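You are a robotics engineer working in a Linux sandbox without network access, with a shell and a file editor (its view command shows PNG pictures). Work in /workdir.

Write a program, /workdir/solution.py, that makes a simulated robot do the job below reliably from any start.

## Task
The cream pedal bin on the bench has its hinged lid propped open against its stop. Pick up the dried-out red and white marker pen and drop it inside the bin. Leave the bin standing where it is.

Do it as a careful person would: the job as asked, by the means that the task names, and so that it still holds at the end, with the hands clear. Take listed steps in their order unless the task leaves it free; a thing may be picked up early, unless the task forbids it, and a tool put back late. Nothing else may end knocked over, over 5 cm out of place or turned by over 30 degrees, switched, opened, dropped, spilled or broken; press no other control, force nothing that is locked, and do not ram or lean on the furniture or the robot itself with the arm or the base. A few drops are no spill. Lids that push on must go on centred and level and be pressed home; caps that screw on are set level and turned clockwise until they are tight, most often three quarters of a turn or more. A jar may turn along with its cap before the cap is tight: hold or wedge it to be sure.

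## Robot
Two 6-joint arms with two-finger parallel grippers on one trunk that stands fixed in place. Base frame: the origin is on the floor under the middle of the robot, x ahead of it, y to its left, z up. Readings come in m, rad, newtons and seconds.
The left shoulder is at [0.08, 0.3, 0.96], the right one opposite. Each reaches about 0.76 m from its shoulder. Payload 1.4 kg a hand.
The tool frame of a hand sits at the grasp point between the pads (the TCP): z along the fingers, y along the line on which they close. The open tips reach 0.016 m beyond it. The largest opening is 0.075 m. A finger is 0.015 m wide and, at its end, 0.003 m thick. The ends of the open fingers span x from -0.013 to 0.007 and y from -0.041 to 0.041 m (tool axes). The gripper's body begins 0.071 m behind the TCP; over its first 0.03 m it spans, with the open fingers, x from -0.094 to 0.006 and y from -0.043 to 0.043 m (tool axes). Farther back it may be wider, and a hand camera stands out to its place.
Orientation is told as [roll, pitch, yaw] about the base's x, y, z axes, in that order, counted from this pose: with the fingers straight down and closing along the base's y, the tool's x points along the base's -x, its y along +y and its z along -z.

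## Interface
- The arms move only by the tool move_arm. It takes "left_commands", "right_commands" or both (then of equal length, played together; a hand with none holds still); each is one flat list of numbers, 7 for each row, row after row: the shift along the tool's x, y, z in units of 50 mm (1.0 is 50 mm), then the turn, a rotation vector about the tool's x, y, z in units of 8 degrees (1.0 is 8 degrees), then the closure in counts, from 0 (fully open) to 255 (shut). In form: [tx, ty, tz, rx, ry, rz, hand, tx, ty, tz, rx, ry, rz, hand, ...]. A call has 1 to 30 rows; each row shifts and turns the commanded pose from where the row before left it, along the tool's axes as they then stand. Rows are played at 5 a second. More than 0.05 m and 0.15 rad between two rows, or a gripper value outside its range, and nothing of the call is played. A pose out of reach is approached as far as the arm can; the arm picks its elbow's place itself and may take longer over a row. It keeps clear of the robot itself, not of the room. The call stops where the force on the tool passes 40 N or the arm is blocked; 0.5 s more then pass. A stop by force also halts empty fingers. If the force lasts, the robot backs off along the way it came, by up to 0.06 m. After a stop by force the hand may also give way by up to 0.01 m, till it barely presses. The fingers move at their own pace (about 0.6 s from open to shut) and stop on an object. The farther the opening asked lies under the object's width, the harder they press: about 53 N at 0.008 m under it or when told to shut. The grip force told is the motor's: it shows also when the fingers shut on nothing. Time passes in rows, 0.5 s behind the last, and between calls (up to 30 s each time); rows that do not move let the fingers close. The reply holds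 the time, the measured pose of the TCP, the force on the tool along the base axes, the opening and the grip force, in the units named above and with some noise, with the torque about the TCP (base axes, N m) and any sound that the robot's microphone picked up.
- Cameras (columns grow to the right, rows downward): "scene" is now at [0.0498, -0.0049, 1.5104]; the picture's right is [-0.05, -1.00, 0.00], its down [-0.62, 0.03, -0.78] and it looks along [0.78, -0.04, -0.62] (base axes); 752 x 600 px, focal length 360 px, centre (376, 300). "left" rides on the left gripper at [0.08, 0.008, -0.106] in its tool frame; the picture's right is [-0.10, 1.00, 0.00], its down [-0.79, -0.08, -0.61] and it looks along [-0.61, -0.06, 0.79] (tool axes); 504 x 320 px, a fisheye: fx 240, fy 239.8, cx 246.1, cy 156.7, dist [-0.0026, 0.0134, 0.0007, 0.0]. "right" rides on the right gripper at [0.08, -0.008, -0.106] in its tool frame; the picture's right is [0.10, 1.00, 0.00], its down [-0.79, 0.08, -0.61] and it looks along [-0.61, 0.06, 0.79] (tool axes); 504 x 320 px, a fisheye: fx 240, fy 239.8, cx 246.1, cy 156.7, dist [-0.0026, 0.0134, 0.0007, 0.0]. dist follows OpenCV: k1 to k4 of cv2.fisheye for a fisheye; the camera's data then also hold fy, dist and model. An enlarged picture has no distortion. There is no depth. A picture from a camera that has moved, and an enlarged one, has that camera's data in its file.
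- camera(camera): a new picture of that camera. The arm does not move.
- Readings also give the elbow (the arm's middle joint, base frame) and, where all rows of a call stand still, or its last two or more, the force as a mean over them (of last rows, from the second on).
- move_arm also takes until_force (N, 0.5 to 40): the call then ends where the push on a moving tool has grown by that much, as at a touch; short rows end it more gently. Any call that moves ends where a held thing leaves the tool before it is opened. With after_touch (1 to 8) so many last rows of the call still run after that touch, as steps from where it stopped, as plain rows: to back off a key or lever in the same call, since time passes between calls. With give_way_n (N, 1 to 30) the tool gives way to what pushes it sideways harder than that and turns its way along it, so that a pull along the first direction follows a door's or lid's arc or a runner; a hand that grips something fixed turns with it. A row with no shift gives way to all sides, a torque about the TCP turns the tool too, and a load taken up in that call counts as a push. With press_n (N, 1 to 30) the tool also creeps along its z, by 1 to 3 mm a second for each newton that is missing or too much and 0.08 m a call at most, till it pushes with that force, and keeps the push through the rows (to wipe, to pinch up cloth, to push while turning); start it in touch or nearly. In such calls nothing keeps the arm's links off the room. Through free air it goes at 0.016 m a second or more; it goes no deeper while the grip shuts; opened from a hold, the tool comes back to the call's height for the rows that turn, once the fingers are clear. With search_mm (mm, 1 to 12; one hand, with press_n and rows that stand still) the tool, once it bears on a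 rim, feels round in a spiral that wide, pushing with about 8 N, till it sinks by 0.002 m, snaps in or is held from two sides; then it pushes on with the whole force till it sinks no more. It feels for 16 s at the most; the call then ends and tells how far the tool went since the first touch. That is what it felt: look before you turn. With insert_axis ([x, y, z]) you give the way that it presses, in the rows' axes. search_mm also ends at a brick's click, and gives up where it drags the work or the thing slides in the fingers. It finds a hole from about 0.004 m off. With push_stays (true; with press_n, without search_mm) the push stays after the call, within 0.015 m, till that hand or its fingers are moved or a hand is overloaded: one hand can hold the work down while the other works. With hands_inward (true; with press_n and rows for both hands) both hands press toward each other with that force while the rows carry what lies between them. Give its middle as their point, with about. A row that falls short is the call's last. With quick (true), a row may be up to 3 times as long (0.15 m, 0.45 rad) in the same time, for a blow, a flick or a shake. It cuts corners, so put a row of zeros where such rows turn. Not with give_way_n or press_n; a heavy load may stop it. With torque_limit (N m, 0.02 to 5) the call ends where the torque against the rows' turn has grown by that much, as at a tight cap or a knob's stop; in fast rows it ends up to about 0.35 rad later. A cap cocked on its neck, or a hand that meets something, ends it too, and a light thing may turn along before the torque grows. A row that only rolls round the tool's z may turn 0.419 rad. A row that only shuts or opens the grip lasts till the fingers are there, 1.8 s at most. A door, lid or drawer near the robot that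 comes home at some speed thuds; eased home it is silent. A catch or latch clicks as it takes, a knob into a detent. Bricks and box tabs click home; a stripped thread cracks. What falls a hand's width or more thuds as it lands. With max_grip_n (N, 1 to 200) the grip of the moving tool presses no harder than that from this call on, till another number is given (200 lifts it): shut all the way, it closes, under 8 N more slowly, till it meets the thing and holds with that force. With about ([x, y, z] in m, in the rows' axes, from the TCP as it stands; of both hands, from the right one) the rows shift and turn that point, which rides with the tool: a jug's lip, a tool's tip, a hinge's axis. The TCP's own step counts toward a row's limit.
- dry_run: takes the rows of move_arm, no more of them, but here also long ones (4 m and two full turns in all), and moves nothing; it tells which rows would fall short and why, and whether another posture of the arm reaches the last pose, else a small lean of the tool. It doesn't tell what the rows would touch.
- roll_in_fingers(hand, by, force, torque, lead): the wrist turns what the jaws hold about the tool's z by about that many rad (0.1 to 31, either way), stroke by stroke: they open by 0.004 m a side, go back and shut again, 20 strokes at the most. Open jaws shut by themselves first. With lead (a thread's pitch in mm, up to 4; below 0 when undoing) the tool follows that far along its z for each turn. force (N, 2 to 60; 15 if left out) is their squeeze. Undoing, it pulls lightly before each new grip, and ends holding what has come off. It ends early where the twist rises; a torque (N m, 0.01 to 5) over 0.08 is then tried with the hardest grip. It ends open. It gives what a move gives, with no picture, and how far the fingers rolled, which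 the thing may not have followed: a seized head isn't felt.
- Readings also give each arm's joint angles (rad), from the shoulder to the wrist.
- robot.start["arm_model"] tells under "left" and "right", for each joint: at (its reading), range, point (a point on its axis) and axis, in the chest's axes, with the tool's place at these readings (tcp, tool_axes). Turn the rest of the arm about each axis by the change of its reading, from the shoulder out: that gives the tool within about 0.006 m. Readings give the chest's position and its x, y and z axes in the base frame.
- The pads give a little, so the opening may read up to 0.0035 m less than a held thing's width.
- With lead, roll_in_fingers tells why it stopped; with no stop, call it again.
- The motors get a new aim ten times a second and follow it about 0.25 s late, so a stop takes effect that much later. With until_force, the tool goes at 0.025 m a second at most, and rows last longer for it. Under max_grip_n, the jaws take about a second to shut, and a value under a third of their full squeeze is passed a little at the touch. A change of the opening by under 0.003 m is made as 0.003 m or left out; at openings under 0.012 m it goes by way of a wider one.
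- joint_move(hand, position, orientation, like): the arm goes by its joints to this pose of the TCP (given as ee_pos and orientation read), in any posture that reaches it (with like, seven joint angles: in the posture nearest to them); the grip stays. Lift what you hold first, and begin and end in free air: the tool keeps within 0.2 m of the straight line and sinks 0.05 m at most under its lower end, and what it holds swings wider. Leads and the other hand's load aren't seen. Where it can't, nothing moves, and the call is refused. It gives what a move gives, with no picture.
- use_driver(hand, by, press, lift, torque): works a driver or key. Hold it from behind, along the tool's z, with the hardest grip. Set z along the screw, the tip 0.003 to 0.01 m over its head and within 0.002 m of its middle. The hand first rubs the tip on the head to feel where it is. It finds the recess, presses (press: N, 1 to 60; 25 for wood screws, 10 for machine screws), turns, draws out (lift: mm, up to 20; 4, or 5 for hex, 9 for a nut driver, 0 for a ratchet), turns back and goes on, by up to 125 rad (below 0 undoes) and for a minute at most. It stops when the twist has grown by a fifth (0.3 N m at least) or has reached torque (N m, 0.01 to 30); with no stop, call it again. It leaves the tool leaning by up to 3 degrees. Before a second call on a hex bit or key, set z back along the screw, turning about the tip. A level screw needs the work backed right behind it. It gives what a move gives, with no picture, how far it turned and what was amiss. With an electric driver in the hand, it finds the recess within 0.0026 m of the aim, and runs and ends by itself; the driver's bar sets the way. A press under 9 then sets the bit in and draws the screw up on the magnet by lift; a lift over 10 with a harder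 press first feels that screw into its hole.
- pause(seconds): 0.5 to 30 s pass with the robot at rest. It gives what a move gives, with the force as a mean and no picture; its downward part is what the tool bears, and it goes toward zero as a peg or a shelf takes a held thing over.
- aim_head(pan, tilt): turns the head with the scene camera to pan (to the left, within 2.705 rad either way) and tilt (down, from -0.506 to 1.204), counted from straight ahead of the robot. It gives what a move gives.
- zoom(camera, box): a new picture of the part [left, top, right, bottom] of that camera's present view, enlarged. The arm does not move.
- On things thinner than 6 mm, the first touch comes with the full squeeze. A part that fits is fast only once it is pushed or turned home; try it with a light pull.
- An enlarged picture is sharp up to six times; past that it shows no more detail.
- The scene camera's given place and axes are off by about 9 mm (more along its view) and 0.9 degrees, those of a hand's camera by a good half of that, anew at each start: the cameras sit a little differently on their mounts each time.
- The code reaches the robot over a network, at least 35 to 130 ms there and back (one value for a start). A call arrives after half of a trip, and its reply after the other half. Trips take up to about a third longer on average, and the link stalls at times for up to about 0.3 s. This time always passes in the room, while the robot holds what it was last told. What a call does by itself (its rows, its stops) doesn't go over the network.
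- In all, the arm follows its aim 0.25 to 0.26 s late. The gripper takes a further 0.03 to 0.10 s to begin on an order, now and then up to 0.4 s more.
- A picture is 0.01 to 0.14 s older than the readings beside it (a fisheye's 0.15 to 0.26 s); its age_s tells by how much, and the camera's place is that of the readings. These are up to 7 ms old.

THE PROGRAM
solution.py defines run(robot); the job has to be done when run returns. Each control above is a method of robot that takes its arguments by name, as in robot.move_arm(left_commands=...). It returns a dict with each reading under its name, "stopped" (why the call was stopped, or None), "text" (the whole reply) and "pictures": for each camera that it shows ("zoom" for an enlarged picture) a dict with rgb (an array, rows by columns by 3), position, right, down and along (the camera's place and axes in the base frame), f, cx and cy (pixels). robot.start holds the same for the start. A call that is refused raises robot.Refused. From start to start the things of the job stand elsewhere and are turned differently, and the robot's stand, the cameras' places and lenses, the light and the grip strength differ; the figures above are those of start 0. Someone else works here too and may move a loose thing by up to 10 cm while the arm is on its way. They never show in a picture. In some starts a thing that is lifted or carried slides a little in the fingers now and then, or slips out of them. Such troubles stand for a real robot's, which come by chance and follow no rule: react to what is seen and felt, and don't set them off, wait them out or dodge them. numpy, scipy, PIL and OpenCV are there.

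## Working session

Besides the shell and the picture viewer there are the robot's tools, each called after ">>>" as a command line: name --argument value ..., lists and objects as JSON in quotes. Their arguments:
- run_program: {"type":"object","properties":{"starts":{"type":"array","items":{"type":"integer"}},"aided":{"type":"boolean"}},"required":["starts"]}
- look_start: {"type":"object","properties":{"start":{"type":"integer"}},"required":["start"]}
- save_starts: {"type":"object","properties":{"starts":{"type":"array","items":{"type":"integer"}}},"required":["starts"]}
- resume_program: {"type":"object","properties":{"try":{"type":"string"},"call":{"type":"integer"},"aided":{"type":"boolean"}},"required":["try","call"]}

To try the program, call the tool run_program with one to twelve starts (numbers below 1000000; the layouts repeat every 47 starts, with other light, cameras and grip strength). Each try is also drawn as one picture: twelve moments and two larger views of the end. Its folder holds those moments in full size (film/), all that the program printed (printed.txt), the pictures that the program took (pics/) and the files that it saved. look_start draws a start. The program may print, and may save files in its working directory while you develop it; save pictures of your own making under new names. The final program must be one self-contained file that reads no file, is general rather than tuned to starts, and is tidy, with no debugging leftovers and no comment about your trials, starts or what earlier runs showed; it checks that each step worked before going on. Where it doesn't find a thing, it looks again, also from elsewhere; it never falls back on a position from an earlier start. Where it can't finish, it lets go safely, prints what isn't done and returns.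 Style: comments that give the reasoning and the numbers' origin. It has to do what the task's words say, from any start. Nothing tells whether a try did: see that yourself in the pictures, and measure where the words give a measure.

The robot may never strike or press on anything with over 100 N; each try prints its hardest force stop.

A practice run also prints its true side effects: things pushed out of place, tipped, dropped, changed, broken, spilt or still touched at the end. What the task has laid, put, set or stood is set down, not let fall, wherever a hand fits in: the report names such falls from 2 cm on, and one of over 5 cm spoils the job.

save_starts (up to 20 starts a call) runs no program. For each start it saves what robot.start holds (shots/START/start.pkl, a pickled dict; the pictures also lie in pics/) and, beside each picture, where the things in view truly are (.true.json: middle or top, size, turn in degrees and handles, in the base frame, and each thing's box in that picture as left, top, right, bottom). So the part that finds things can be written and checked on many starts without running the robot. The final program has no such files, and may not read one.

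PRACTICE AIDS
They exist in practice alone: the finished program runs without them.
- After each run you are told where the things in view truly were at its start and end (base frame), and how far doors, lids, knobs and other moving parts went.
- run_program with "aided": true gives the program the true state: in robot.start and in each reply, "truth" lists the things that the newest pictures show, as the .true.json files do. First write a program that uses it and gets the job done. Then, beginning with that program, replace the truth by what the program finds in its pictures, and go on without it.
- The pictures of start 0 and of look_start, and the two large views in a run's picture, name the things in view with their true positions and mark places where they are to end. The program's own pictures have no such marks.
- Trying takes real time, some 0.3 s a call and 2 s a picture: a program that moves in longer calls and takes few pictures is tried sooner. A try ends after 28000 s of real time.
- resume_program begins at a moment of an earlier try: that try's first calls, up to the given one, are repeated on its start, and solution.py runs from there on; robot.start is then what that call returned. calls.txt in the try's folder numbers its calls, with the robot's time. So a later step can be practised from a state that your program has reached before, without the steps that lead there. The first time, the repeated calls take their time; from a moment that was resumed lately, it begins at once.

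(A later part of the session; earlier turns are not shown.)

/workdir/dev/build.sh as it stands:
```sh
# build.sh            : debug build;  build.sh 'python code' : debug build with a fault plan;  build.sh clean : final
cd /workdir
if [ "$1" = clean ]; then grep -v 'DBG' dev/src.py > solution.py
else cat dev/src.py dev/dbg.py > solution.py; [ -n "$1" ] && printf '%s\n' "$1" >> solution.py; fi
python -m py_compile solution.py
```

>>> run_program --starts '[53,52,67,68,70,72,75,77]' --aided true

```text
start 53: the program ran to its end; ended at 44 s after 27 calls; force stops 0; side effects: none; picture: runs/027_start53/film.png
truly, at the start (base frame, m): marker pen middle [0.598, 0.23, 0.869], turned -143.0 degrees; pedal bin middle [0.621, -0.075, 1.032], turned -90.0 degrees; rubber stamp middle [0.581, 0.345, 0.899], turned -90.0 degrees; pedal middle [0.471, -0.075, 0.899], turned to -0.0 degrees (shut 0.0, open 6.0); cash drawer middle [0.617, 0.17, 0.749], slid to 0.0 (shut 0.0, open 0.27); chicken cracker box middle [0.774, 0.205, 0.927], turned 95.0 degrees; butter cracker box middle [0.778, 0.407, 0.966], turned 84.0 degrees; flap middle [0.774, 0.205, 0.994], turned to -0.0 degrees (shut 0.0, open 170.0); left bench cupboard door middle [0.499, -0.291, 0.486], turned to 0.0 degrees (shut 0.0, open 108.0); stock card middle [0.825, -0.31, 0.86], turned -93.0 degrees; flap middle [0.778, 0.407, 1.072], turned to -0.0 degrees (shut 0.0, open 170.0); bench scale tare button middle [0.764, -0.555, 0.879], slid to -0.0 (shut 0.0, open 0.002)
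truly, at the end (base frame, m): marker pen middle [0.668, -0.087, 0.892], turned 150.0 degrees; pedal bin middle [0.621, -0.075, 1.032], turned -90.0 degrees; pedal middle [0.471, -0.075, 0.899], turned to -0.0 degrees (shut 0.0, open 6.0); rubber stamp middle [0.581, 0.345, 0.899], turned -90.0 degrees; left bench cupboard door middle [0.499, -0.291, 0.486], turned to 0.0 degrees (shut 0.0, open 108.0); stock card middle [0.825, -0.31, 0.86], turned -93.0 degrees; bench scale tare button middle [0.764, -0.555, 0.879], slid to -0.0 (shut 0.0, open 0.002)
truly, parts that move: pedal turns from 0 (shut) to 6 (open) degrees: -0 at the start, -0 to -0 on the way, -0 at the end; cash drawer slides from 0 (shut) to 270 (open) mm: 0 at the start, 0 to 0 on the way, 0 at the end; flap turns from 0 (shut) to 170 (open) degrees: -0 at the start, -0 to -0 on the way, -0 at the end; left bench cupboard door turns from 0 (shut) to 108 (open) degrees: 0 at the start, 0 to 0 on the way, 0 at the end; flap turns from 0 (shut) to 170 (open) degrees: -0 at the start, -0 to -0 on the way, -0 at the end; bench scale tare button slides from 0 (shut) to 2 (open) mm: -0 at the start, -0 to -0 on the way, -0 at the end; flap turns from 0 (shut) to 170 (open) degrees: -0 at the start, -0 to -0 on the way, -0 at the end; clear key slides from 0 (shut) to 3 (open) mm: -0 at the start, -0 to -0 on the way, -0 at the end
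survey [14. 19.] pen [0.6167 0.251 ] [19. 21.]
grasp left along -0.03 p/l/s [20. -3.  0.] gap 0.042
  bench 0 1.0 pressed [ 2. -1. 11.] F 5.9
  held [-28.  -0.  21.] -> -28.0 w 0.0189 true-read [-2.  4. -1.]
  held [-28.  -0.  21.] -> -29.0 w 0.0189 true-read [  2.  -0. -11.]
  rim 0.045 19 [ 5. -6. 12.]
drop D 0.687 margin 0.056 gap 0.03 above 0.064 roll/pitch [ 0.  -2.5]
  DROP true r,z 0.022 1.277 true-est [13. -0. -2.]
   35.2 ['heard: thud']
The pen is in the bin.

start 52: the program ran to its end; ended at 46 s after 30 calls; force stops 0; side effects: none; picture: runs/027_start52/film.png
truly, at the start (base frame, m): marker pen middle [0.631, 0.147, 0.869], turned -45.0 degrees; pedal bin middle [0.671, -0.125, 1.032], turned -90.0 degrees; pedal middle [0.521, -0.125, 0.899], turned to -0.0 degrees (shut 0.0, open 6.0); rubber stamp middle [0.631, 0.295, 0.899], turned -90.0 degrees; cash drawer middle [0.667, 0.12, 0.749], slid to 0.0 (shut 0.0, open 0.27); left bench cupboard door middle [0.549, -0.341, 0.486], turned to 0.0 degrees (shut 0.0, open 108.0); butter cracker box middle [0.828, 0.357, 0.966], turned 84.0 degrees
truly, at the end (base frame, m): marker pen middle [0.659, -0.155, 0.893], turned -58.0 degrees; pedal bin middle [0.671, -0.125, 1.032], turned -90.0 degrees; pedal middle [0.521, -0.125, 0.899], turned to -0.0 degrees (shut 0.0, open 6.0); rubber stamp middle [0.631, 0.295, 0.899], turned -90.0 degrees; left bench cupboard door middle [0.549, -0.341, 0.486], turned to 0.0 degrees (shut 0.0, open 108.0)
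truly, parts that move: pedal turns from 0 (shut) to 6 (open) degrees: -0 at the start, -0 to -0 on the way, -0 at the end; cash drawer slides from 0 (shut) to 270 (open) mm: 0 at the start, 0 to 0 on the way, 0 at the end; left bench cupboard door turns from 0 (shut) to 108 (open) degrees: 0 at the start, 0 to 0 on the way, 0 at the end; flap turns from 0 (shut) to 170 (open) degrees: -0 at the start, -0 to -0 on the way, -0 at the end; flap turns from 0 (shut) to 170 (open) degrees: -0 at the start, -0 to -0 on the way, -0 at the end; flap turns from 0 (shut) to 170 (open) degrees: -0 at the start, -0 to -0 on the way, -0 at the end; flap turns from 0 (shut) to 170 (open) degrees: -0 at the start, -0 to -0 on the way, -0 at the end; void key slides from 0 (shut) to 3 (open) mm: -0 at the start, -0 to -0 on the way, -0 at the end
survey [ 1. -3.] pen [0.6364 0.1465] [ 5. -1.]
grasp left along -0.03 p/l/s [25.  6.  0.] gap 0.031
  bench 0 2.8 pressed [ 3.  2. 13.] F 4.3
  held [-27.  -0.  25.] -> -28.0 w 0.0154 true-read [-6.  2. -4.]
  held [-27.  -0.  25.] -> -30.0 w 0.0154 true-read [  4.  -1. -20.]
  rim 0.025 21 [-9. -0. 21.]
drop D 0.738 margin 0.047 gap 0.025 above 0.073 roll/pitch [ 0. 10.]
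  DROP true r,z 0.054 1.286 true-est [-2. -9.  1.]
   36.2 ['heard: thud']
The pen is in the bin.

start 67: the program ran to its end; ended at 52 s after 31 calls; force stops 0; side effects: none; picture: runs/027_start67/film.png
truly, at the start (base frame, m): marker pen middle [0.602, 0.182, 0.869], turned 75.0 degrees; pedal bin middle [0.621, -0.125, 1.032], turned -90.0 degrees; rubber stamp middle [0.581, 0.295, 0.899], turned -90.0 degrees; pedal middle [0.471, -0.125, 0.899], turned to -0.0 degrees (shut 0.0, open 6.0); cash drawer middle [0.617, 0.12, 0.749], slid to 0.0 (shut 0.0, open 0.27); butter cracker box middle [0.778, 0.357, 0.966], turned 84.0 degrees; chicken cracker box middle [0.774, 0.155, 0.927], turned 95.0 degrees; left bench cupboard door middle [0.499, -0.341, 0.486], turned to 0.0 degrees (shut 0.0, open 108.0); flap middle [0.774, 0.155, 0.994], turned to -0.0 degrees (shut 0.0, open 170.0); flap middle [0.778, 0.357, 1.072], turned to -0.0 degrees (shut 0.0, open 170.0); stock card middle [0.825, -0.36, 0.86], turned -93.0 degrees
truly, at the end (base frame, m): marker pen middle [0.558, -0.082, 0.947], turned -35.0 degrees; pedal bin middle [0.621, -0.125, 1.032], turned -90.0 degrees; pedal middle [0.471, -0.125, 0.899], turned to -0.0 degrees (shut 0.0, open 6.0); rubber stamp middle [0.581, 0.295, 0.899], turned -90.0 degrees; left bench cupboard door middle [0.499, -0.341, 0.486], turned to 0.0 degrees (shut 0.0, open 108.0); stock card middle [0.825, -0.36, 0.86], turned -93.0 degrees
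truly, parts that move: pedal turns from 0 (shut) to 6 (open) degrees: -0 at the start, -0 to -0 on the way, -0 at the end; cash drawer slides from 0 (shut) to 270 (open) mm: 0 at the start, 0 to 0 on the way, 0 at the end; left bench cupboard door turns from 0 (shut) to 108 (open) degrees: 0 at the start, 0 to 0 on the way, 0 at the end; flap turns from 0 (shut) to 170 (open) degrees: -0 at the start, -0 to -0 on the way, -0 at the end; flap turns from 0 (shut) to 170 (open) degrees: -0 at the start, -0 to -0 on the way, -0 at the end; flap turns from 0 (shut) to 170 (open) degrees: -0 at the start, -0 to -0 on the way, -0 at the end; void key slides from 0 (shut) to 3 (open) mm: -0 at the start, -0 to -0 on the way, -0 at the end; flap turns from 0 (shut) to 170 (open) degrees: -0 at the start, -0 to -0 on the way, -0 at the end
survey [6. 1.] pen [0.6112 0.1826] [9. 1.]
grasp left along -0.03 p/l/s [-15.   9. -10.] gap 0.034
  bench 1 3.2 pressed [-0. -2. 18.] F 7.5
  held [-29.   0.   3.] -> -28.0 w 0.0194 true-read [ 2.  3. -4.]
  held [-29.   0.   3.] -> -28.0 w 0.019 true-read [-2. -2. -1.]
  rim 0.025 22 [ 7. -2.  1.]
drop D 0.707 margin 0.057 gap 0.032 above 0.07 roll/pitch [0. 0.]
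  DROP true r,z 0.057 1.277 true-est [ 3. -2. -5.]
   41.3 ['heard: thud']
The pen is in the bin.

start 68: the program ran to its end; ended at 46 s after 28 calls; force stops 0; side effects: none; picture: runs/027_start68/film.png
truly, at the start (base frame, m): marker pen middle [0.533, 0.092, 0.869], turned 74.0 degrees; pedal bin middle [0.621, -0.125, 1.032], turned -90.0 degrees; rubber stamp middle [0.581, 0.295, 0.899], turned -90.0 degrees; pedal middle [0.471, -0.125, 0.899], turned to -0.0 degrees (shut 0.0, open 6.0); cash drawer middle [0.617, 0.12, 0.749], slid to 0.0 (shut 0.0, open 0.27); butter cracker box middle [0.778, 0.357, 0.966], turned 84.0 degrees; chicken cracker box middle [0.774, 0.155, 0.927], turned 95.0 degrees; left bench cupboard door middle [0.499, -0.341, 0.486], turned to 0.0 degrees (shut 0.0, open 108.0); flap middle [0.774, 0.155, 0.994], turned to -0.0 degrees (shut 0.0, open 170.0); flap middle [0.778, 0.357, 1.072], turned to -0.0 degrees (shut 0.0, open 170.0); stock card middle [0.825, -0.36, 0.86], turned -93.0 degrees
truly, at the end (base frame, m): marker pen middle [0.587, -0.092, 0.894], turned 168.0 degrees; pedal bin middle [0.621, -0.125, 1.032], turned -90.0 degrees; pedal middle [0.471, -0.125, 0.899], turned to -0.0 degrees (shut 0.0, open 6.0); rubber stamp middle [0.581, 0.295, 0.899], turned -90.0 degrees; left bench cupboard door middle [0.499, -0.341, 0.486], turned to 0.0 degrees (shut 0.0, open 108.0); stock card middle [0.825, -0.36, 0.86], turned -93.0 degrees
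truly, parts that move: pedal turns from 0 (shut) to 6 (open) degrees: -0 at the start, -0 to -0 on the way, -0 at the end; cash drawer slides from 0 (shut) to 270 (open) mm: 0 at the start, 0 to 0 on the way, 0 at the end; left bench cupboard door turns from 0 (shut) to 108 (open) degrees: 0 at the start, 0 to 0 on the way, 0 at the end; flap turns from 0 (shut) to 170 (open) degrees: -0 at the start, -0 to -0 on the way, -0 at the end; flap turns from 0 (shut) to 170 (open) degrees: -0 at the start, -0 to -0 on the way, -0 at the end; flap turns from 0 (shut) to 170 (open) degrees: -0 at the start, -0 to -0 on the way, -0 at the end; void key slides from 0 (shut) to 3 (open) mm: -0 at the start, -0 to -0 on the way, -0 at the end; clear key slides from 0 (shut) to 3 (open) mm: -0 at the start, -0 to -0 on the way, -0 at the end
survey [-5. 12.] pen [0.5293 0.1021] [-4. 10.]
grasp left along -0.03 p/l/s [-15.  -6.   0.] gap 0.04
  bench 0 1.0 pressed [ 2.  2. 11.] F 4.5
  held [-29.   0.   3.] -> -29.0 w 0.0155 true-read [ -4. -14.  -1.]
  held [-29.   0.   3.] -> -28.0 w 0.0155 true-read [  1.  -3. -11.]
  rim 0.045 19 [  3. -12.   9.]
drop D 0.706 margin 0.057 gap 0.028 above 0.064 roll/pitch [0. 0.]
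  DROP true r,z 0.054 1.268 true-est [ 4. -2. -4.]
   36.6 ['heard: thud']
The pen is in the bin.

start 70: the program ran to its end; ended at 47 s after 30 calls; force stops 0; side effects: none; picture: runs/027_start70/film.png
truly, at the start (base frame, m): marker pen middle [0.541, 0.208, 0.869], turned 137.0 degrees; pedal bin middle [0.59, -0.064, 1.032], turned -94.0 degrees; rubber stamp middle [0.581, 0.395, 0.899], turned -90.0 degrees; pedal middle [0.44, -0.052, 0.899], turned to -0.0 degrees (shut 0.0, open 6.0); cash drawer middle [0.617, 0.22, 0.749], slid to 0.0 (shut 0.0, open 0.27); chicken cracker box middle [0.774, 0.255, 0.927], turned 95.0 degrees; flap middle [0.774, 0.255, 0.994], turned to -0.0 degrees (shut 0.0, open 170.0); left bench cupboard door middle [0.499, -0.241, 0.486], turned to 0.0 degrees (shut 0.0, open 108.0); butter cracker box middle [0.778, 0.457, 0.966], turned 84.0 degrees; bench scale tare button middle [0.764, -0.505, 0.879], slid to -0.0 (shut 0.0, open 0.002); ink pad lid middle [0.783, -0.125, 0.876], turned to -0.0 degrees (shut 0.0, open 180.0); ink pad middle [0.784, -0.125, 0.865], turned -90.0 degrees; stock card middle [0.825, -0.26, 0.86], turned -93.0 degrees
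truly, at the end (base frame, m): marker pen middle [0.605, -0.108, 0.894], turned 119.0 degrees; pedal bin middle [0.59, -0.064, 1.032], turned -94.0 degrees; pedal middle [0.44, -0.052, 0.899], turned to -0.0 degrees (shut 0.0, open 6.0); rubber stamp middle [0.581, 0.395, 0.899], turned -90.0 degrees; left bench cupboard door middle [0.499, -0.241, 0.486], turned to 0.0 degrees (shut 0.0, open 108.0); bench scale tare button middle [0.764, -0.505, 0.879], slid to -0.0 (shut 0.0, open 0.002); stock card middle [0.825, -0.26, 0.86], turned -93.0 degrees
truly, parts that move: pedal turns from 0 (shut) to 6 (open) degrees: -0 at the start, -0 to -0 on the way, -0 at the end; cash drawer slides from 0 (shut) to 270 (open) mm: 0 at the start, 0 to 0 on the way, 0 at the end; flap turns from 0 (shut) to 170 (open) degrees: -0 at the start, -0 to -0 on the way, -0 at the end; left bench cupboard door turns from 0 (shut) to 108 (open) degrees: 0 at the start, 0 to 0 on the way, 0 at the end; bench scale tare button slides from 0 (shut) to 2 (open) mm: -0 at the start, -0 to -0 on the way, -0 at the end; ink pad lid turns from 0 (shut) to 180 (open) degrees: -0 at the start, -0 to -0 on the way, -0 at the end; flap turns from 0 (shut) to 170 (open) degrees: -0 at the start, -0 to -0 on the way, -0 at the end; flap turns from 0 (shut) to 170 (open) degrees: -0 at the start, -0 to -0 on the way, -0 at the end
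survey [-13. -13.] pen [0.537  0.1947] [ -4. -13.]
grasp left along -0.03 p/l/s [10.  0.  0.] gap 0.083
  bench 1 -1.5 pressed [ 2.  2. 14.] F 5.2
  held [-30.   0.  14.] -> -33.0 w 0.019 true-read [-2.  1. -2.]
  held [-30.   0.  14.] -> -32.0 w 0.019 true-read [-4.  1.  5.]
  rim 0.025 22 [ 19.   0. -10.]
drop D 0.65 margin 0.061 gap 0.033 above 0.06 roll/pitch [  0. -10.]
  DROP true r,z 0.03 1.265 true-est [ 4. -0. -9.]
   37.9 ['heard: thud']
The pen is in the bin.

start 72: the program ran to its end; ended at 94 s after 51 calls; force stops 0; side effects: none; picture: runs/027_start72/film.png
truly, at the start (base frame, m): marker pen middle [0.591, 0.235, 0.869], turned 117.0 degrees; pedal bin middle [0.64, -0.012, 1.032], turned -89.0 degrees; rubber stamp middle [0.631, 0.345, 0.899], turned -90.0 degrees; pedal middle [0.49, -0.015, 0.899], turned to -0.0 degrees (shut 0.0, open 6.0); cash drawer middle [0.667, 0.17, 0.749], slid to 0.0 (shut 0.0, open 0.27); left bench cupboard door middle [0.549, -0.291, 0.486], turned to 0.0 degrees (shut 0.0, open 108.0); chicken cracker box middle [0.824, 0.205, 0.927], turned 95.0 degrees
truly, at the end (base frame, m): pedal bin middle [0.64, -0.012, 1.032], turned -89.0 degrees; pedal middle [0.49, -0.015, 0.899], turned to -0.0 degrees (shut 0.0, open 6.0); rubber stamp middle [0.631, 0.345, 0.899], turned -90.0 degrees; left bench cupboard door middle [0.549, -0.291, 0.486], turned to 0.0 degrees (shut 0.0, open 108.0)
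truly, parts that move: pedal turns from 0 (shut) to 6 (open) degrees: -0 at the start, -0 to -0 on the way, -0 at the end; cash drawer slides from 0 (shut) to 270 (open) mm: 0 at the start, 0 to 0 on the way, 0 at the end; left bench cupboard door turns from 0 (shut) to 108 (open) degrees: 0 at the start, 0 to 0 on the way, 0 at the end; flap turns from 0 (shut) to 170 (open) degrees: -0 at the start, -0 to -0 on the way, -0 at the end; flap turns from 0 (shut) to 170 (open) degrees: -0 at the start, -0 to -0 on the way, -0 at the end; flap turns from 0 (shut) to 170 (open) degrees: -0 at the start, -0 to -0 on the way, -0 at the end; flap turns from 0 (shut) to 170 (open) degrees: -0 at the start, -0 to -0 on the way, -0 at the end; flap turns from 0 (shut) to 170 (open) degrees: -0 at the start, -0 to -0 on the way, -0 at the end
survey [-5. -2.] pen [0.5904 0.2328] [-1. -2.]
grasp left along -0.015 p/l/s [ 5. 12.  0.] gap 0.038
  by end
  sight 7 [0.6664 0.198 ] moved [-83.  54.]
Starting afresh: the pen is no longer where it was seen.
survey [-5. -2.] pen [0.6623 0.1874] [-1. -3.]
grasp left along -0.03 p/l/s [30.  9. 20.] gap 0.035
  bench 0 -0.3 pressed [ 0. -1. 10.] F 2.0
  held [-26.   0.  28.] -> -39.0 w 0.019 true-read [-0. -4.  4.]
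Starting afresh: the pen sits badly in the fingers.
survey [-5. -2.] pen [0.6662 0.1913] [-1. -4.]
grasp left along -0.03 p/l/s [35.  9. 10.] gap 0.032
  by end
  bench 0 -0.1 pressed [ 1. -0. 10.] F 2.0
  held [-25.   0.  31.] -> -31.0 w 0.0188 true-read [ 4. -8.  2.]
  held [-25.   0.  31.] -> -31.0 w 0.0188 true-read [-4. -3. 15.]
  rim 0.025 43 [ 21.  -1. -24.]
drop D 0.657 margin 0.058 gap 0.033 above 0.055 roll/pitch [  0. -10.]
  DROP true r,z 0.015 1.257 true-est [ -2.   1. -11.]
   84.5 ['heard: thud, thud']
The pen is in the bin.

start 75: the program ran to its end; ended at 46 s after 28 calls; force stops 0; side effects: none; picture: runs/027_start75/film.png
truly, at the start (base frame, m): marker pen middle [0.516, 0.158, 0.869], turned -94.0 degrees; pedal bin middle [0.621, -0.125, 1.032], turned -90.0 degrees; rubber stamp middle [0.581, 0.295, 0.899], turned -90.0 degrees; pedal middle [0.471, -0.125, 0.899], turned to -0.0 degrees (shut 0.0, open 6.0); cash drawer middle [0.617, 0.12, 0.749], slid to 0.0 (shut 0.0, open 0.27); butter cracker box middle [0.778, 0.357, 0.966], turned 84.0 degrees; chicken cracker box middle [0.774, 0.155, 0.927], turned 95.0 degrees; left bench cupboard door middle [0.499, -0.341, 0.486], turned to 0.0 degrees (shut 0.0, open 108.0); flap middle [0.774, 0.155, 0.994], turned to -0.0 degrees (shut 0.0, open 170.0); flap middle [0.778, 0.357, 1.072], turned to -0.0 degrees (shut 0.0, open 170.0); stock card middle [0.825, -0.36, 0.86], turned -93.0 degrees
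truly, at the end (base frame, m): marker pen middle [0.573, -0.089, 0.951], turned -41.0 degrees; pedal bin middle [0.621, -0.125, 1.032], turned -90.0 degrees; pedal middle [0.471, -0.125, 0.899], turned to -0.0 degrees (shut 0.0, open 6.0); rubber stamp middle [0.581, 0.295, 0.899], turned -90.0 degrees; left bench cupboard door middle [0.499, -0.341, 0.486], turned to 0.0 degrees (shut 0.0, open 108.0); stock card middle [0.825, -0.36, 0.86], turned -93.0 degrees
truly, parts that move: pedal turns from 0 (shut) to 6 (open) degrees: -0 at the start, -0 to -0 on the way, -0 at the end; cash drawer slides from 0 (shut) to 270 (open) mm: 0 at the start, 0 to 0 on the way, 0 at the end; left bench cupboard door turns from 0 (shut) to 108 (open) degrees: 0 at the start, 0 to 0 on the way, 0 at the end; flap turns from 0 (shut) to 170 (open) degrees: -0 at the start, -0 to -0 on the way, -0 at the end; flap turns from 0 (shut) to 170 (open) degrees: -0 at the start, -0 to -0 on the way, -0 at the end; flap turns from 0 (shut) to 170 (open) degrees: -0 at the start, -0 to -0 on the way, -0 at the end; ink pad lid turns from 0 (shut) to 180 (open) degrees: -0 at the start, -0 to -0 on the way, -0 at the end; pedal bin lid turns from 0 (shut) to 94 (open) degrees: 94 at the start, 94 to 94 on the way, 94 at the end
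survey [-3.  1.] pen [0.5192 0.1593] [3. 1.]
grasp left along -0.03 p/l/s [0. 6. 0.] gap 0.046
  bench 0 1.5 pressed [ 1. -1. 11.] F 6.3
  held [-30.   0.   8.] -> -30.0 w 0.0157 true-read [-2.  5. -3.]
  held [-30.   0.   8.] -> -29.0 w 0.0157 true-read [  8.  -2. -21.]
  rim 0.045 19 [-11.   1.  16.]
drop D 0.699 margin 0.057 gap 0.034 above 0.074 roll/pitch [0. 0.]
  DROP true r,z 0.057 1.278 true-est [  3.  -4. -10.]
   35.8 ['heard: thud']
The pen is in the bin.

start 77: the program ran to its end; ended at 44 s after 27 calls; force stops 0; side effects: none; picture: runs/027_start77/film.png
truly, at the start (base frame, m): marker pen middle [0.498, 0.21, 0.869], turned -48.0 degrees; pedal bin middle [0.621, -0.025, 1.032], turned -90.0 degrees; rubber stamp middle [0.581, 0.395, 0.899], turned -90.0 degrees; cash drawer middle [0.617, 0.22, 0.749], slid to 0.0 (shut 0.0, open 0.27); pedal middle [0.471, -0.025, 0.899], turned to -0.0 degrees (shut 0.0, open 6.0); chicken cracker box middle [0.774, 0.255, 0.927], turned 95.0 degrees; flap middle [0.774, 0.255, 0.994], turned to -0.0 degrees (shut 0.0, open 170.0); left bench cupboard door middle [0.499, -0.241, 0.486], turned to 0.0 degrees (shut 0.0, open 108.0); butter cracker box middle [0.778, 0.457, 0.966], turned 84.0 degrees; bench scale tare button middle [0.764, -0.505, 0.879], slid to -0.0 (shut 0.0, open 0.002); ink pad lid middle [0.783, -0.125, 0.876], turned to -0.0 degrees (shut 0.0, open 180.0); stock card middle [0.825, -0.26, 0.86], turned -93.0 degrees
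truly, at the end (base frame, m): marker pen middle [0.639, -0.056, 0.893], turned -39.0 degrees; pedal bin middle [0.621, -0.025, 1.032], turned -90.0 degrees; pedal middle [0.471, -0.025, 0.899], turned to -0.0 degrees (shut 0.0, open 6.0); rubber stamp middle [0.581, 0.395, 0.899], turned -90.0 degrees; left bench cupboard door middle [0.499, -0.241, 0.486], turned to 0.0 degrees (shut 0.0, open 108.0); bench scale tare button middle [0.764, -0.505, 0.879], slid to -0.0 (shut 0.0, open 0.002); ink pad lid middle [0.783, -0.125, 0.876], turned to -0.0 degrees (shut 0.0, open 180.0); stock card middle [0.825, -0.26, 0.86], turned -93.0 degrees
truly, parts that move: cash drawer slides from 0 (shut) to 270 (open) mm: 0 at the start, 0 to 0 on the way, 0 at the end; pedal turns from 0 (shut) to 6 (open) degrees: -0 at the start, -0 to -0 on the way, -0 at the end; flap turns from 0 (shut) to 170 (open) degrees: -0 at the start, -0 to -0 on the way, -0 at the end; left bench cupboard door turns from 0 (shut) to 108 (open) degrees: 0 at the start, 0 to 0 on the way, 0 at the end; bench scale tare button slides from 0 (shut) to 2 (open) mm: -0 at the start, -0 to -0 on the way, -0 at the end; ink pad lid turns from 0 (shut) to 180 (open) degrees: -0 at the start, -0 to -0 on the way, -0 at the end; flap turns from 0 (shut) to 170 (open) degrees: -0 at the start, -0 to -0 on the way, -0 at the end; flap turns from 0 (shut) to 170 (open) degrees: -0 at the start, -0 to -0 on the way, -0 at the end
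survey [-6.  8.] pen [0.4965 0.2202] [-2. 10.]
grasp left along -0.03 p/l/s [5. 0. 0.] gap 0.064
  bench 0 -0.4 pressed [ 0.  2. 10.] F 4.2
  held [-30.  -0.  10.] -> -32.0 w 0.0158 true-read [-3.  2.  0.]
  held [-30.  -0.  10.] -> -31.0 w 0.0155 true-read [  6.   0. -15.]
  rim 0.045 19 [-5.  0.  9.]
drop D 0.644 margin 0.064 gap 0.033 above 0.064 roll/pitch [  0. -10.]
  DROP true r,z 0.036 1.265 true-est [ -1.  -9. -12.]
   35.7 ['heard: thud']
The pen is in the bin.
```

```bash
cd /workdir && sh dev/build.sh clean && wc solution.py && grep -n DBG solution.py | head; awk 'length>120' solution.py | wc -l; sed -n 1,330p solution.py
```

```text
  935  6515 48550 solution.py
1
"""Pick up the red and white marker pen and drop it into the open pedal bin.

The scene camera finds the bin, the pen and whatever else stands on the bench. The arm on the pen's side hovers over
the pen and measures it anew with the hand camera, since the readings of these soft arms are some degrees off. It
feels for the bench and grips. The bin is tall and nearly at arm's length, so the hand comes over it level, with the
pen upright; from there it measures the rim and lets go low over the mouth. Whatever goes wrong raises Setback: the
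arm withdraws, and the job is taken up again from a fresh look.

Lengths are in metres and angles in radians, in the base frame unless said otherwise. A pen is a pair of its middle
and its axis, a unit vector toward the cap; "held" is such a pair in the tool frame. Bodies that must keep clear of
things are modelled as balls, rows of [x, y, z, radius].
"""
import copy
import itertools

import cv2
import numpy as np
from scipy import ndimage
from scipy.optimize import least_squares
from scipy.spatial.transform import Rotation

UP = np.array([0.0, 0.0, 1.0])

# Measured sizes of the bench, the pen and the bin. Where they stand is always taken from the pictures.
BENCH_Z = 0.86
PEN_HALF, PEN_RADIUS = 0.0675, 0.009
RED_LENGTHS = np.array([0.047, 0.009])  # the cap, and the plug at the other end of the white barrel
PEN_Z = BENCH_Z + PEN_RADIUS
RIM_Z, BIN_RADIUS, MOUTH_RADIUS = BENCH_Z + 0.35, 0.125, 0.114
# The bin has a black band round its rim and one round its foot; these are the heights where they meet the cream.
BAND_RADIUS, RIM_BAND_Z, FOOT_BAND_Z = 0.123, BENCH_Z + 0.343, BENCH_Z + 0.036

# From the robot's description: the largest opening, the fingertips beyond the TCP, the camera in the tool frame.
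MAX_OPENING, TIP = 0.075, 0.016
HAND_CAMERA = np.array([0.08, 0, -0.106])
OPENING = 0.052  # leaves 17 mm on either side of the pen, and keeps the hand slim among other things
HOVER = 0.075  # back along the fingers from the grasp; from there the hand camera has the whole pen in view


class Setback(Exception):
    """A step did not work; the job is taken up again from a fresh look."""


def turn(axes, *angles):
    """Matrices of turns about the named moving axes; the angles may be arrays."""
    return Rotation.from_euler(axes, np.stack(np.broadcast_arrays(*angles), -1)).as_matrix()


def heading(angle):
    """Level unit vectors at these angles from the base's x."""
    return np.stack([np.cos(angle), np.sin(angle), np.zeros_like(angle)], -1)


def bearing(v):
    return np.arctan2(v[..., 1], v[..., 0])


def norm(v):
    return np.linalg.norm(v, axis=-1)


def grid(*values):
    """All combinations of the values, as one flat array for each."""
    return [a.ravel() for a in np.meshgrid(*values, indexing="ij")]


def chain(a, b, radius, count):
    """A row of balls from a to b."""
    return np.c_[np.linspace(a, b, count), np.full(count, radius)]


# ---------------------------------------------------------------- pictures

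class View:
    """A picture with its camera's geometry."""

    def __init__(self, picture):
        # The brighter half of every picture is mostly grey bench, wall and floor. Scaling that to 1 in each channel
        # takes out brightness and colour cast, so all levels below are relative to this grey.
        rgb = picture["rgb"].astype(np.float32) + 1
        grey = rgb.mean(2)
        self.rgb = rgb / np.median(rgb[grey > np.percentile(grey, 55)], axis=0)
        self.grey = self.rgb.mean(2)
        self.origin = np.array(picture["position"], float)
        self.axes = np.column_stack([picture["right"], picture["down"], picture["along"]])
        self.focal = np.array([picture["f"], picture.get("fy", picture["f"])])
        self.centre = np.array([picture["cx"], picture["cy"]])
        self.dist = picture["dist"] if picture.get("model") == "fisheye" else None

    def _stretch(self, angle):
        return 1 + sum(k * angle ** (2 * i + 2) for i, k in enumerate(self.dist))

    def project(self, points):
        local = (points - self.origin) @ self.axes
        side = np.maximum(norm(local[..., :2]), 1e-9)
        if self.dist is None:
            scale = 1 / np.maximum(local[..., 2], 1e-3)
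        else:
            angle = np.arctan2(side, local[..., 2])
            scale = angle * self._stretch(angle) / side
        return local[..., :2] * scale[..., None] * self.focal + self.centre

    def rays(self, pixels):
        xy = (np.asarray(pixels, float) - self.centre) / self.focal
        side = np.maximum(norm(xy), 1e-9)[..., None]
        angle = np.arctan(side)
        if self.dist is not None:
            for _ in range(6):
                angle = side / self._stretch(angle)
        return np.concatenate([xy / side * np.sin(angle), np.cos(angle)], -1) @ self.axes.T

    def on_level(self, pixels, z):
        """Where the pixels' rays come down to the height z."""
        rays = self.rays(pixels)
        return self.origin + rays * ((z - self.origin[2]) / np.minimum(rays[..., 2:], -1e-3))

    def sample(self, image, points, outside=0.0):
        """The image's values where these points show."""
        pixels = self.project(points)
        return ndimage.map_coordinates(image, [pixels[..., 1], pixels[..., 0]], order=1, cval=outside)

    def nudged(self, error, pivot=None):
        """This view with its camera raised by error[0] and tilted about the base's x and y by error[1:]."""
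        pivot = self.origin if pivot is None else pivot
        tilt = Rotation.from_rotvec([*error[1:], 0]).as_matrix()
        other = copy.copy(self)
        other.origin = pivot + tilt @ (self.origin - pivot) + error[0] * UP
        other.axes = tilt @ self.axes
        return other


def reddish(rgb):
    """Red above about equal green and blue, which tells it from wood, cardboard and orange."""
    r, g, b = rgb.transpose(2, 0, 1)
    return np.abs(g - b) < 0.35 * (r - g)


def red_mask(view):
    """Clearly red pixels: by ratio in shadow, by difference where gloss or blur adds white."""
    r, g, _ = view.rgb.transpose(2, 0, 1)
    return reddish(view.rgb) & ((r > 1.6 * g) | (r - g > 0.28)) & (r > 0.25)


def red_ends(view, ends):
    """For a pen with cap and plug at these two points: its axis, how far from its middle the two red patches seem to
    lie, and their areas in pixels. An end that faces the camera shows its disc; one that faces away is partly hidden.
    """
    axis = (ends[0] - ends[1]) / norm(ends[0] - ends[1])
    sights = ends - view.origin
    away = (sights @ axis) / norm(sights) * [1, -1]
    sideways = np.sqrt(1 - away ** 2)
    areas = PEN_RADIUS * (2 * RED_LENGTHS * sideways + np.pi * PEN_RADIUS * np.maximum(-away, 0))
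    reaches = PEN_HALF - RED_LENGTHS / 2 + np.pi / 4 * PEN_RADIUS * np.maximum(away, 0) / sideways
    return axis, reaches, areas * (view.focal[0] / norm(sights)) ** 2


def find_pen(view, slack, bare):
    """The pixels of cap and plug, or None: two red patches of the right sizes, as far apart as the pen is long (give
    or take the share slack), with white between them, and with at least the share bare of one side bare bench.
    """
    red = np.float32(red_mask(view))
    white = view.rgb.min(2)
    _, _, stats, middles = cv2.connectedComponentsWithStats(np.uint8(red))
    patches = [k for k in range(1, len(stats)) if stats[k, cv2.CC_STAT_AREA] >= 3]
    places = view.on_level(middles, PEN_Z)
    best, best_cost = None, 1.0
    for pair in map(list, itertools.permutations(patches, 2)):
        cap, plug = ends = places[pair]
        if not PEN_HALF < norm(cap - plug) < 2.7 * PEN_HALF:
            continue
        axis, reaches, areas = red_ends(view, ends)
        stretch = abs(norm(cap - plug) / reaches.sum() - 1)
        # The plug is only a few pixels from afar, so its area may be off by a larger factor than the cap's.
        odd = np.abs(np.log(stats[pair, cv2.CC_STAT_AREA] / areas)) / np.log([2.5, 6])
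        if stretch > slack or odd.max() > 1:
            continue
        line = np.linspace(plug, cap, 21)
        sides = line + np.outer([-0.028, 0.028], np.cross(UP, axis))[:, None]  # beyond the pen and its shadow
        ground = view.sample(white, sides)
        barrel = np.mean(view.sample(white, line[4:13]) > max(0.7 * np.percentile(ground, 60), 0.3))
        cost = stretch + 0.4 * odd.sum() + (1 - barrel) + 3 * np.mean(view.sample(red, sides))
        if barrel > 0.55 and np.mean(ground > 0.75, axis=1).max() >= bare and cost < best_cost:
            best, best_cost = middles[pair], cost
    return best


def pen_pose(view, pixels):
    ends = view.on_level(pixels, PEN_Z)
    axis, reaches, _ = red_ends(view, ends)
    return ends.mean(0) - axis * (reaches[0] - reaches[1]) / 2, axis


def pen_from_scene(view):
    """The pen, or None. Packages have red and white print too, but no bare bench beside it."""
    pixels = find_pen(view, slack=0.2, bare=0.75)
    return None if pixels is None else pen_pose(view, pixels)


def pen_from_hand(view, tcp):
    """The pen as it lies relative to the hand, or None. Fingers and their shadow may cover the bench beside it."""
    pixels = find_pen(view, slack=0.35, bare=0)
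    if pixels is None:
        return None

    # The pen's known length shows how the hand is off its reading. Each term is scaled by its likely size: the
    # hand is some millimetres off in height, and tilted about the TCP by some degrees.
    def misfit(error):
        corrected = view.nudged(error, tcp)
        ends = corrected.on_level(pixels, PEN_Z)
        too_long = norm(ends[0] - ends[1]) - red_ends(corrected, ends)[1].sum()
        return np.r_[too_long / 0.002, error[0] / 0.006, error[1:] / 0.05]

    return pen_pose(view.nudged(least_squares(misfit, np.zeros(3), x_scale=0.01).x, tcp), pixels)


def pen_from_end(view, expected):
    """The pen from one red end alone, or None, for when the barrel or a finger hides the other. That is the cap,
    unless the plug's disc faces the camera. The largest circle in the end's outline is its nearest part, and the
    circle's size gives the distance. The axis stays as expected.
    """
    middle, axis = expected
    reach = np.clip((view.origin - middle) @ axis, PEN_HALF - RED_LENGTHS[0] + PEN_RADIUS, PEN_HALF - PEN_RADIUS)
    sight = middle - PEN_HALF * axis - view.origin
    if sight @ axis > 0.5 * norm(sight):
        reach = RED_LENGTHS[1] / 2 - PEN_HALF
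    radii = ndimage.distance_transform_edt(ndimage.binary_fill_holes(red_mask(view)))
    rows, columns = np.nonzero((radii > 5) & (radii == ndimage.maximum_filter(radii, 21)))
    if not len(rows):
        return None
    distances = PEN_RADIUS * view.focal[0] / radii[rows, columns]
    middles = view.origin + view.rays(np.c_[columns, rows]) * distances[:, None] - reach * axis
    return np.r_[middles[norm(middles - middle).argmin(), :2], PEN_Z], axis


def pen_in_fingers(view, tcp, axes, held):
    """How the pen is held now, as it may slide along itself, or None if hardly any of it sticks out on the camera's
    side. That end is red whichever end it is, so the outline is followed as far as it stays red.
    """
    middle, axis = held
    down = axis * np.sign(axis[0])
    face = np.cross(down, [0, 1, 0])
    red = cv2.morphologyEx(np.float32(red_mask(view)), cv2.MORPH_OPEN, np.ones((3, 3)))
    slides = np.arange(-0.03, 0.06, 0.001)
    edge = middle + (PEN_HALF + slides[:, None]) * down + 0.8 * PEN_RADIUS * face
    across = np.outer([-0.004, 0, 0.004], [0, 1, 0])[:, None]
    covered = view.sample(red, tcp + (edge + across) @ axes.T).max(0) > 0.5
    return None if covered.sum() < 5 else (middle + slides[covered].max() * down, axis)


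def rim_from_hand(view, expected):
    """Where the bin's axis is relative to the hand, with the rim's height over RIM_Z as its z, or None.

    The camera hangs under the level hand, just below the rim, and sees it as the widest dark band. The band's ends
    are tangents to a circle of known radius, so the angle between them gives the distance.
    """
    bearings = bearing(expected - view.origin) + np.radians(np.arange(-65, 65, 0.25))
    slopes = np.arange(-0.15, 0.6, 0.005)
    rays = heading(bearings)[:, None] + slopes[:, None] * UP
    grey = view.sample(view.grey, view.origin + rays, outside=np.nan)
    grey[rays @ view.axes[:, 2] < np.cos(np.radians(60)) * norm(rays)] = np.nan  # the fisheye's black corners
    # The slopes end under the fingers. Where that cuts off the band's middle, an added row joins its halves.
    dark = ndimage.binary_opening(grey < 0.38 * np.nanmedian(grey), np.ones((5, 5)))
    if not dark.any():
        return None
    regions = ndimage.label(np.pad(dark, ((0, 0), (0, 1)), constant_values=True))[0][:, :-1]
    band = max((regions == k for k in np.unique(regions[dark])), key=lambda region: region.any(1).sum())
    columns = np.flatnonzero(band.any(1))
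    if len(columns) < 100 or columns[0] < 18 or columns[-1] >= len(bearings) - 18:
        return None
    # Gloss lightens the band's last degrees, so its ends are where the level rises most steeply.
    ends = []
    for column, outward in ((columns[0], -1), (columns[-1], 1)):
        row, across = round(np.flatnonzero(band[column]).mean()), column + outward * np.arange(18)
        levels = grey[across, max(row - 3, 0):row + 4].mean(1)
        if np.isnan(levels).any():
            return None  # the picture ends there, not the band
        ends.append((bearings[across[np.gradient(levels).argmax()]], slopes[row]))
    (right, slope_right), (left, slope_left) = ends
    half = (left - right) / 2
    middle = view.origin + BIN_RADIUS / np.sin(half) * heading((left + right) / 2)
    middle[2] += BIN_RADIUS / np.tan(half) * (slope_left + slope_right) / 2 - (RIM_BAND_Z + RIM_Z) / 2
    return middle


def find_mouth(view):
    """The bin's axis roughly, or None: seen from above at the rim's height, a dark disc with a light wall before it."""
    step = 0.005
    xs, ys = np.arange(0.2, 1.1, step), np.arange(-0.8, 0.8, step)
    top = view.sample(view.grey, np.stack(np.broadcast_arrays(xs[:, None], ys, RIM_Z), -1), outside=0.5)
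    k = np.arange(-44, 45) * step
    radius = np.hypot(k[:, None], k)
    mouth = radius < MOUTH_RADIUS - 0.006
    wall = (np.hypot(k[:, None] + 0.055, k) < 0.11) & (radius > BIN_RADIUS + 0.025)
    score = (cv2.filter2D(np.float32(top < 0.35), -1, mouth / mouth.sum())
             * cv2.filter2D(np.float32(top > 0.65), -1, wall / wall.sum()))
    i, j = np.unravel_index(score.argmax(), score.shape)
    return np.array([xs[i], ys[j], 0]) if score[i, j] > 0.78 else None


def band_edge(view, middle, z, way, span):
    """Pixels where the bin's cream front turns black, sought up (way 1) or down (-1) within span of the height z."""
    around = bearing(view.origin - middle) + np.radians(np.linspace(-72, 72, 49))
    heights = z + way * np.arange(-span, span, 0.001)
    points = middle + BAND_RADIUS * heading(around)[:, None] + heights[:, None] * UP
    edge = []
    for levels, pixels in zip(view.sample(view.grey, points), view.project(points)):
        cream = np.median(levels[:8])
        halfway = 0.62 * cream  # the bands show at about a quarter of the cream's level
        k = np.argmax(levels < halfway)
        if k > 0 and cream > 0.5 and levels.min() < 0.5 * cream:
            part = (levels[k - 1] - halfway) / (levels[k - 1] - levels[k])
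            edge.append(pixels[k - 1] + part * (pixels[k] - pixels[k - 1]))
    return np.reshape(edge, (-1, 2))


def find_bin(view):
    """The bin's axis and the camera's error (for View.nudged), or None. The two bands are circles of known size, one
    over the other, so they also tell part of how the camera sits on its mount (some 9 mm and 0.9 degrees in all).
    """
    middle = find_mouth(view)
    if middle is None:
        return None

    def misfit(x):
        off = [norm(view.nudged(x[2:]).on_level(edge, z)[:, :2] - x[:2]) - BAND_RADIUS for edge, z in edges]
        return np.r_[np.concatenate(off) / 0.002, x[2] / 0.007, x[3:] / 0.009]

    x = np.r_[middle[:2], np.zeros(3)]
    for span in (0.045, 0.02):
        edges = [(band_edge(view.nudged(x[2:]), np.r_[x[:2], 0], z, way, span), z)
```

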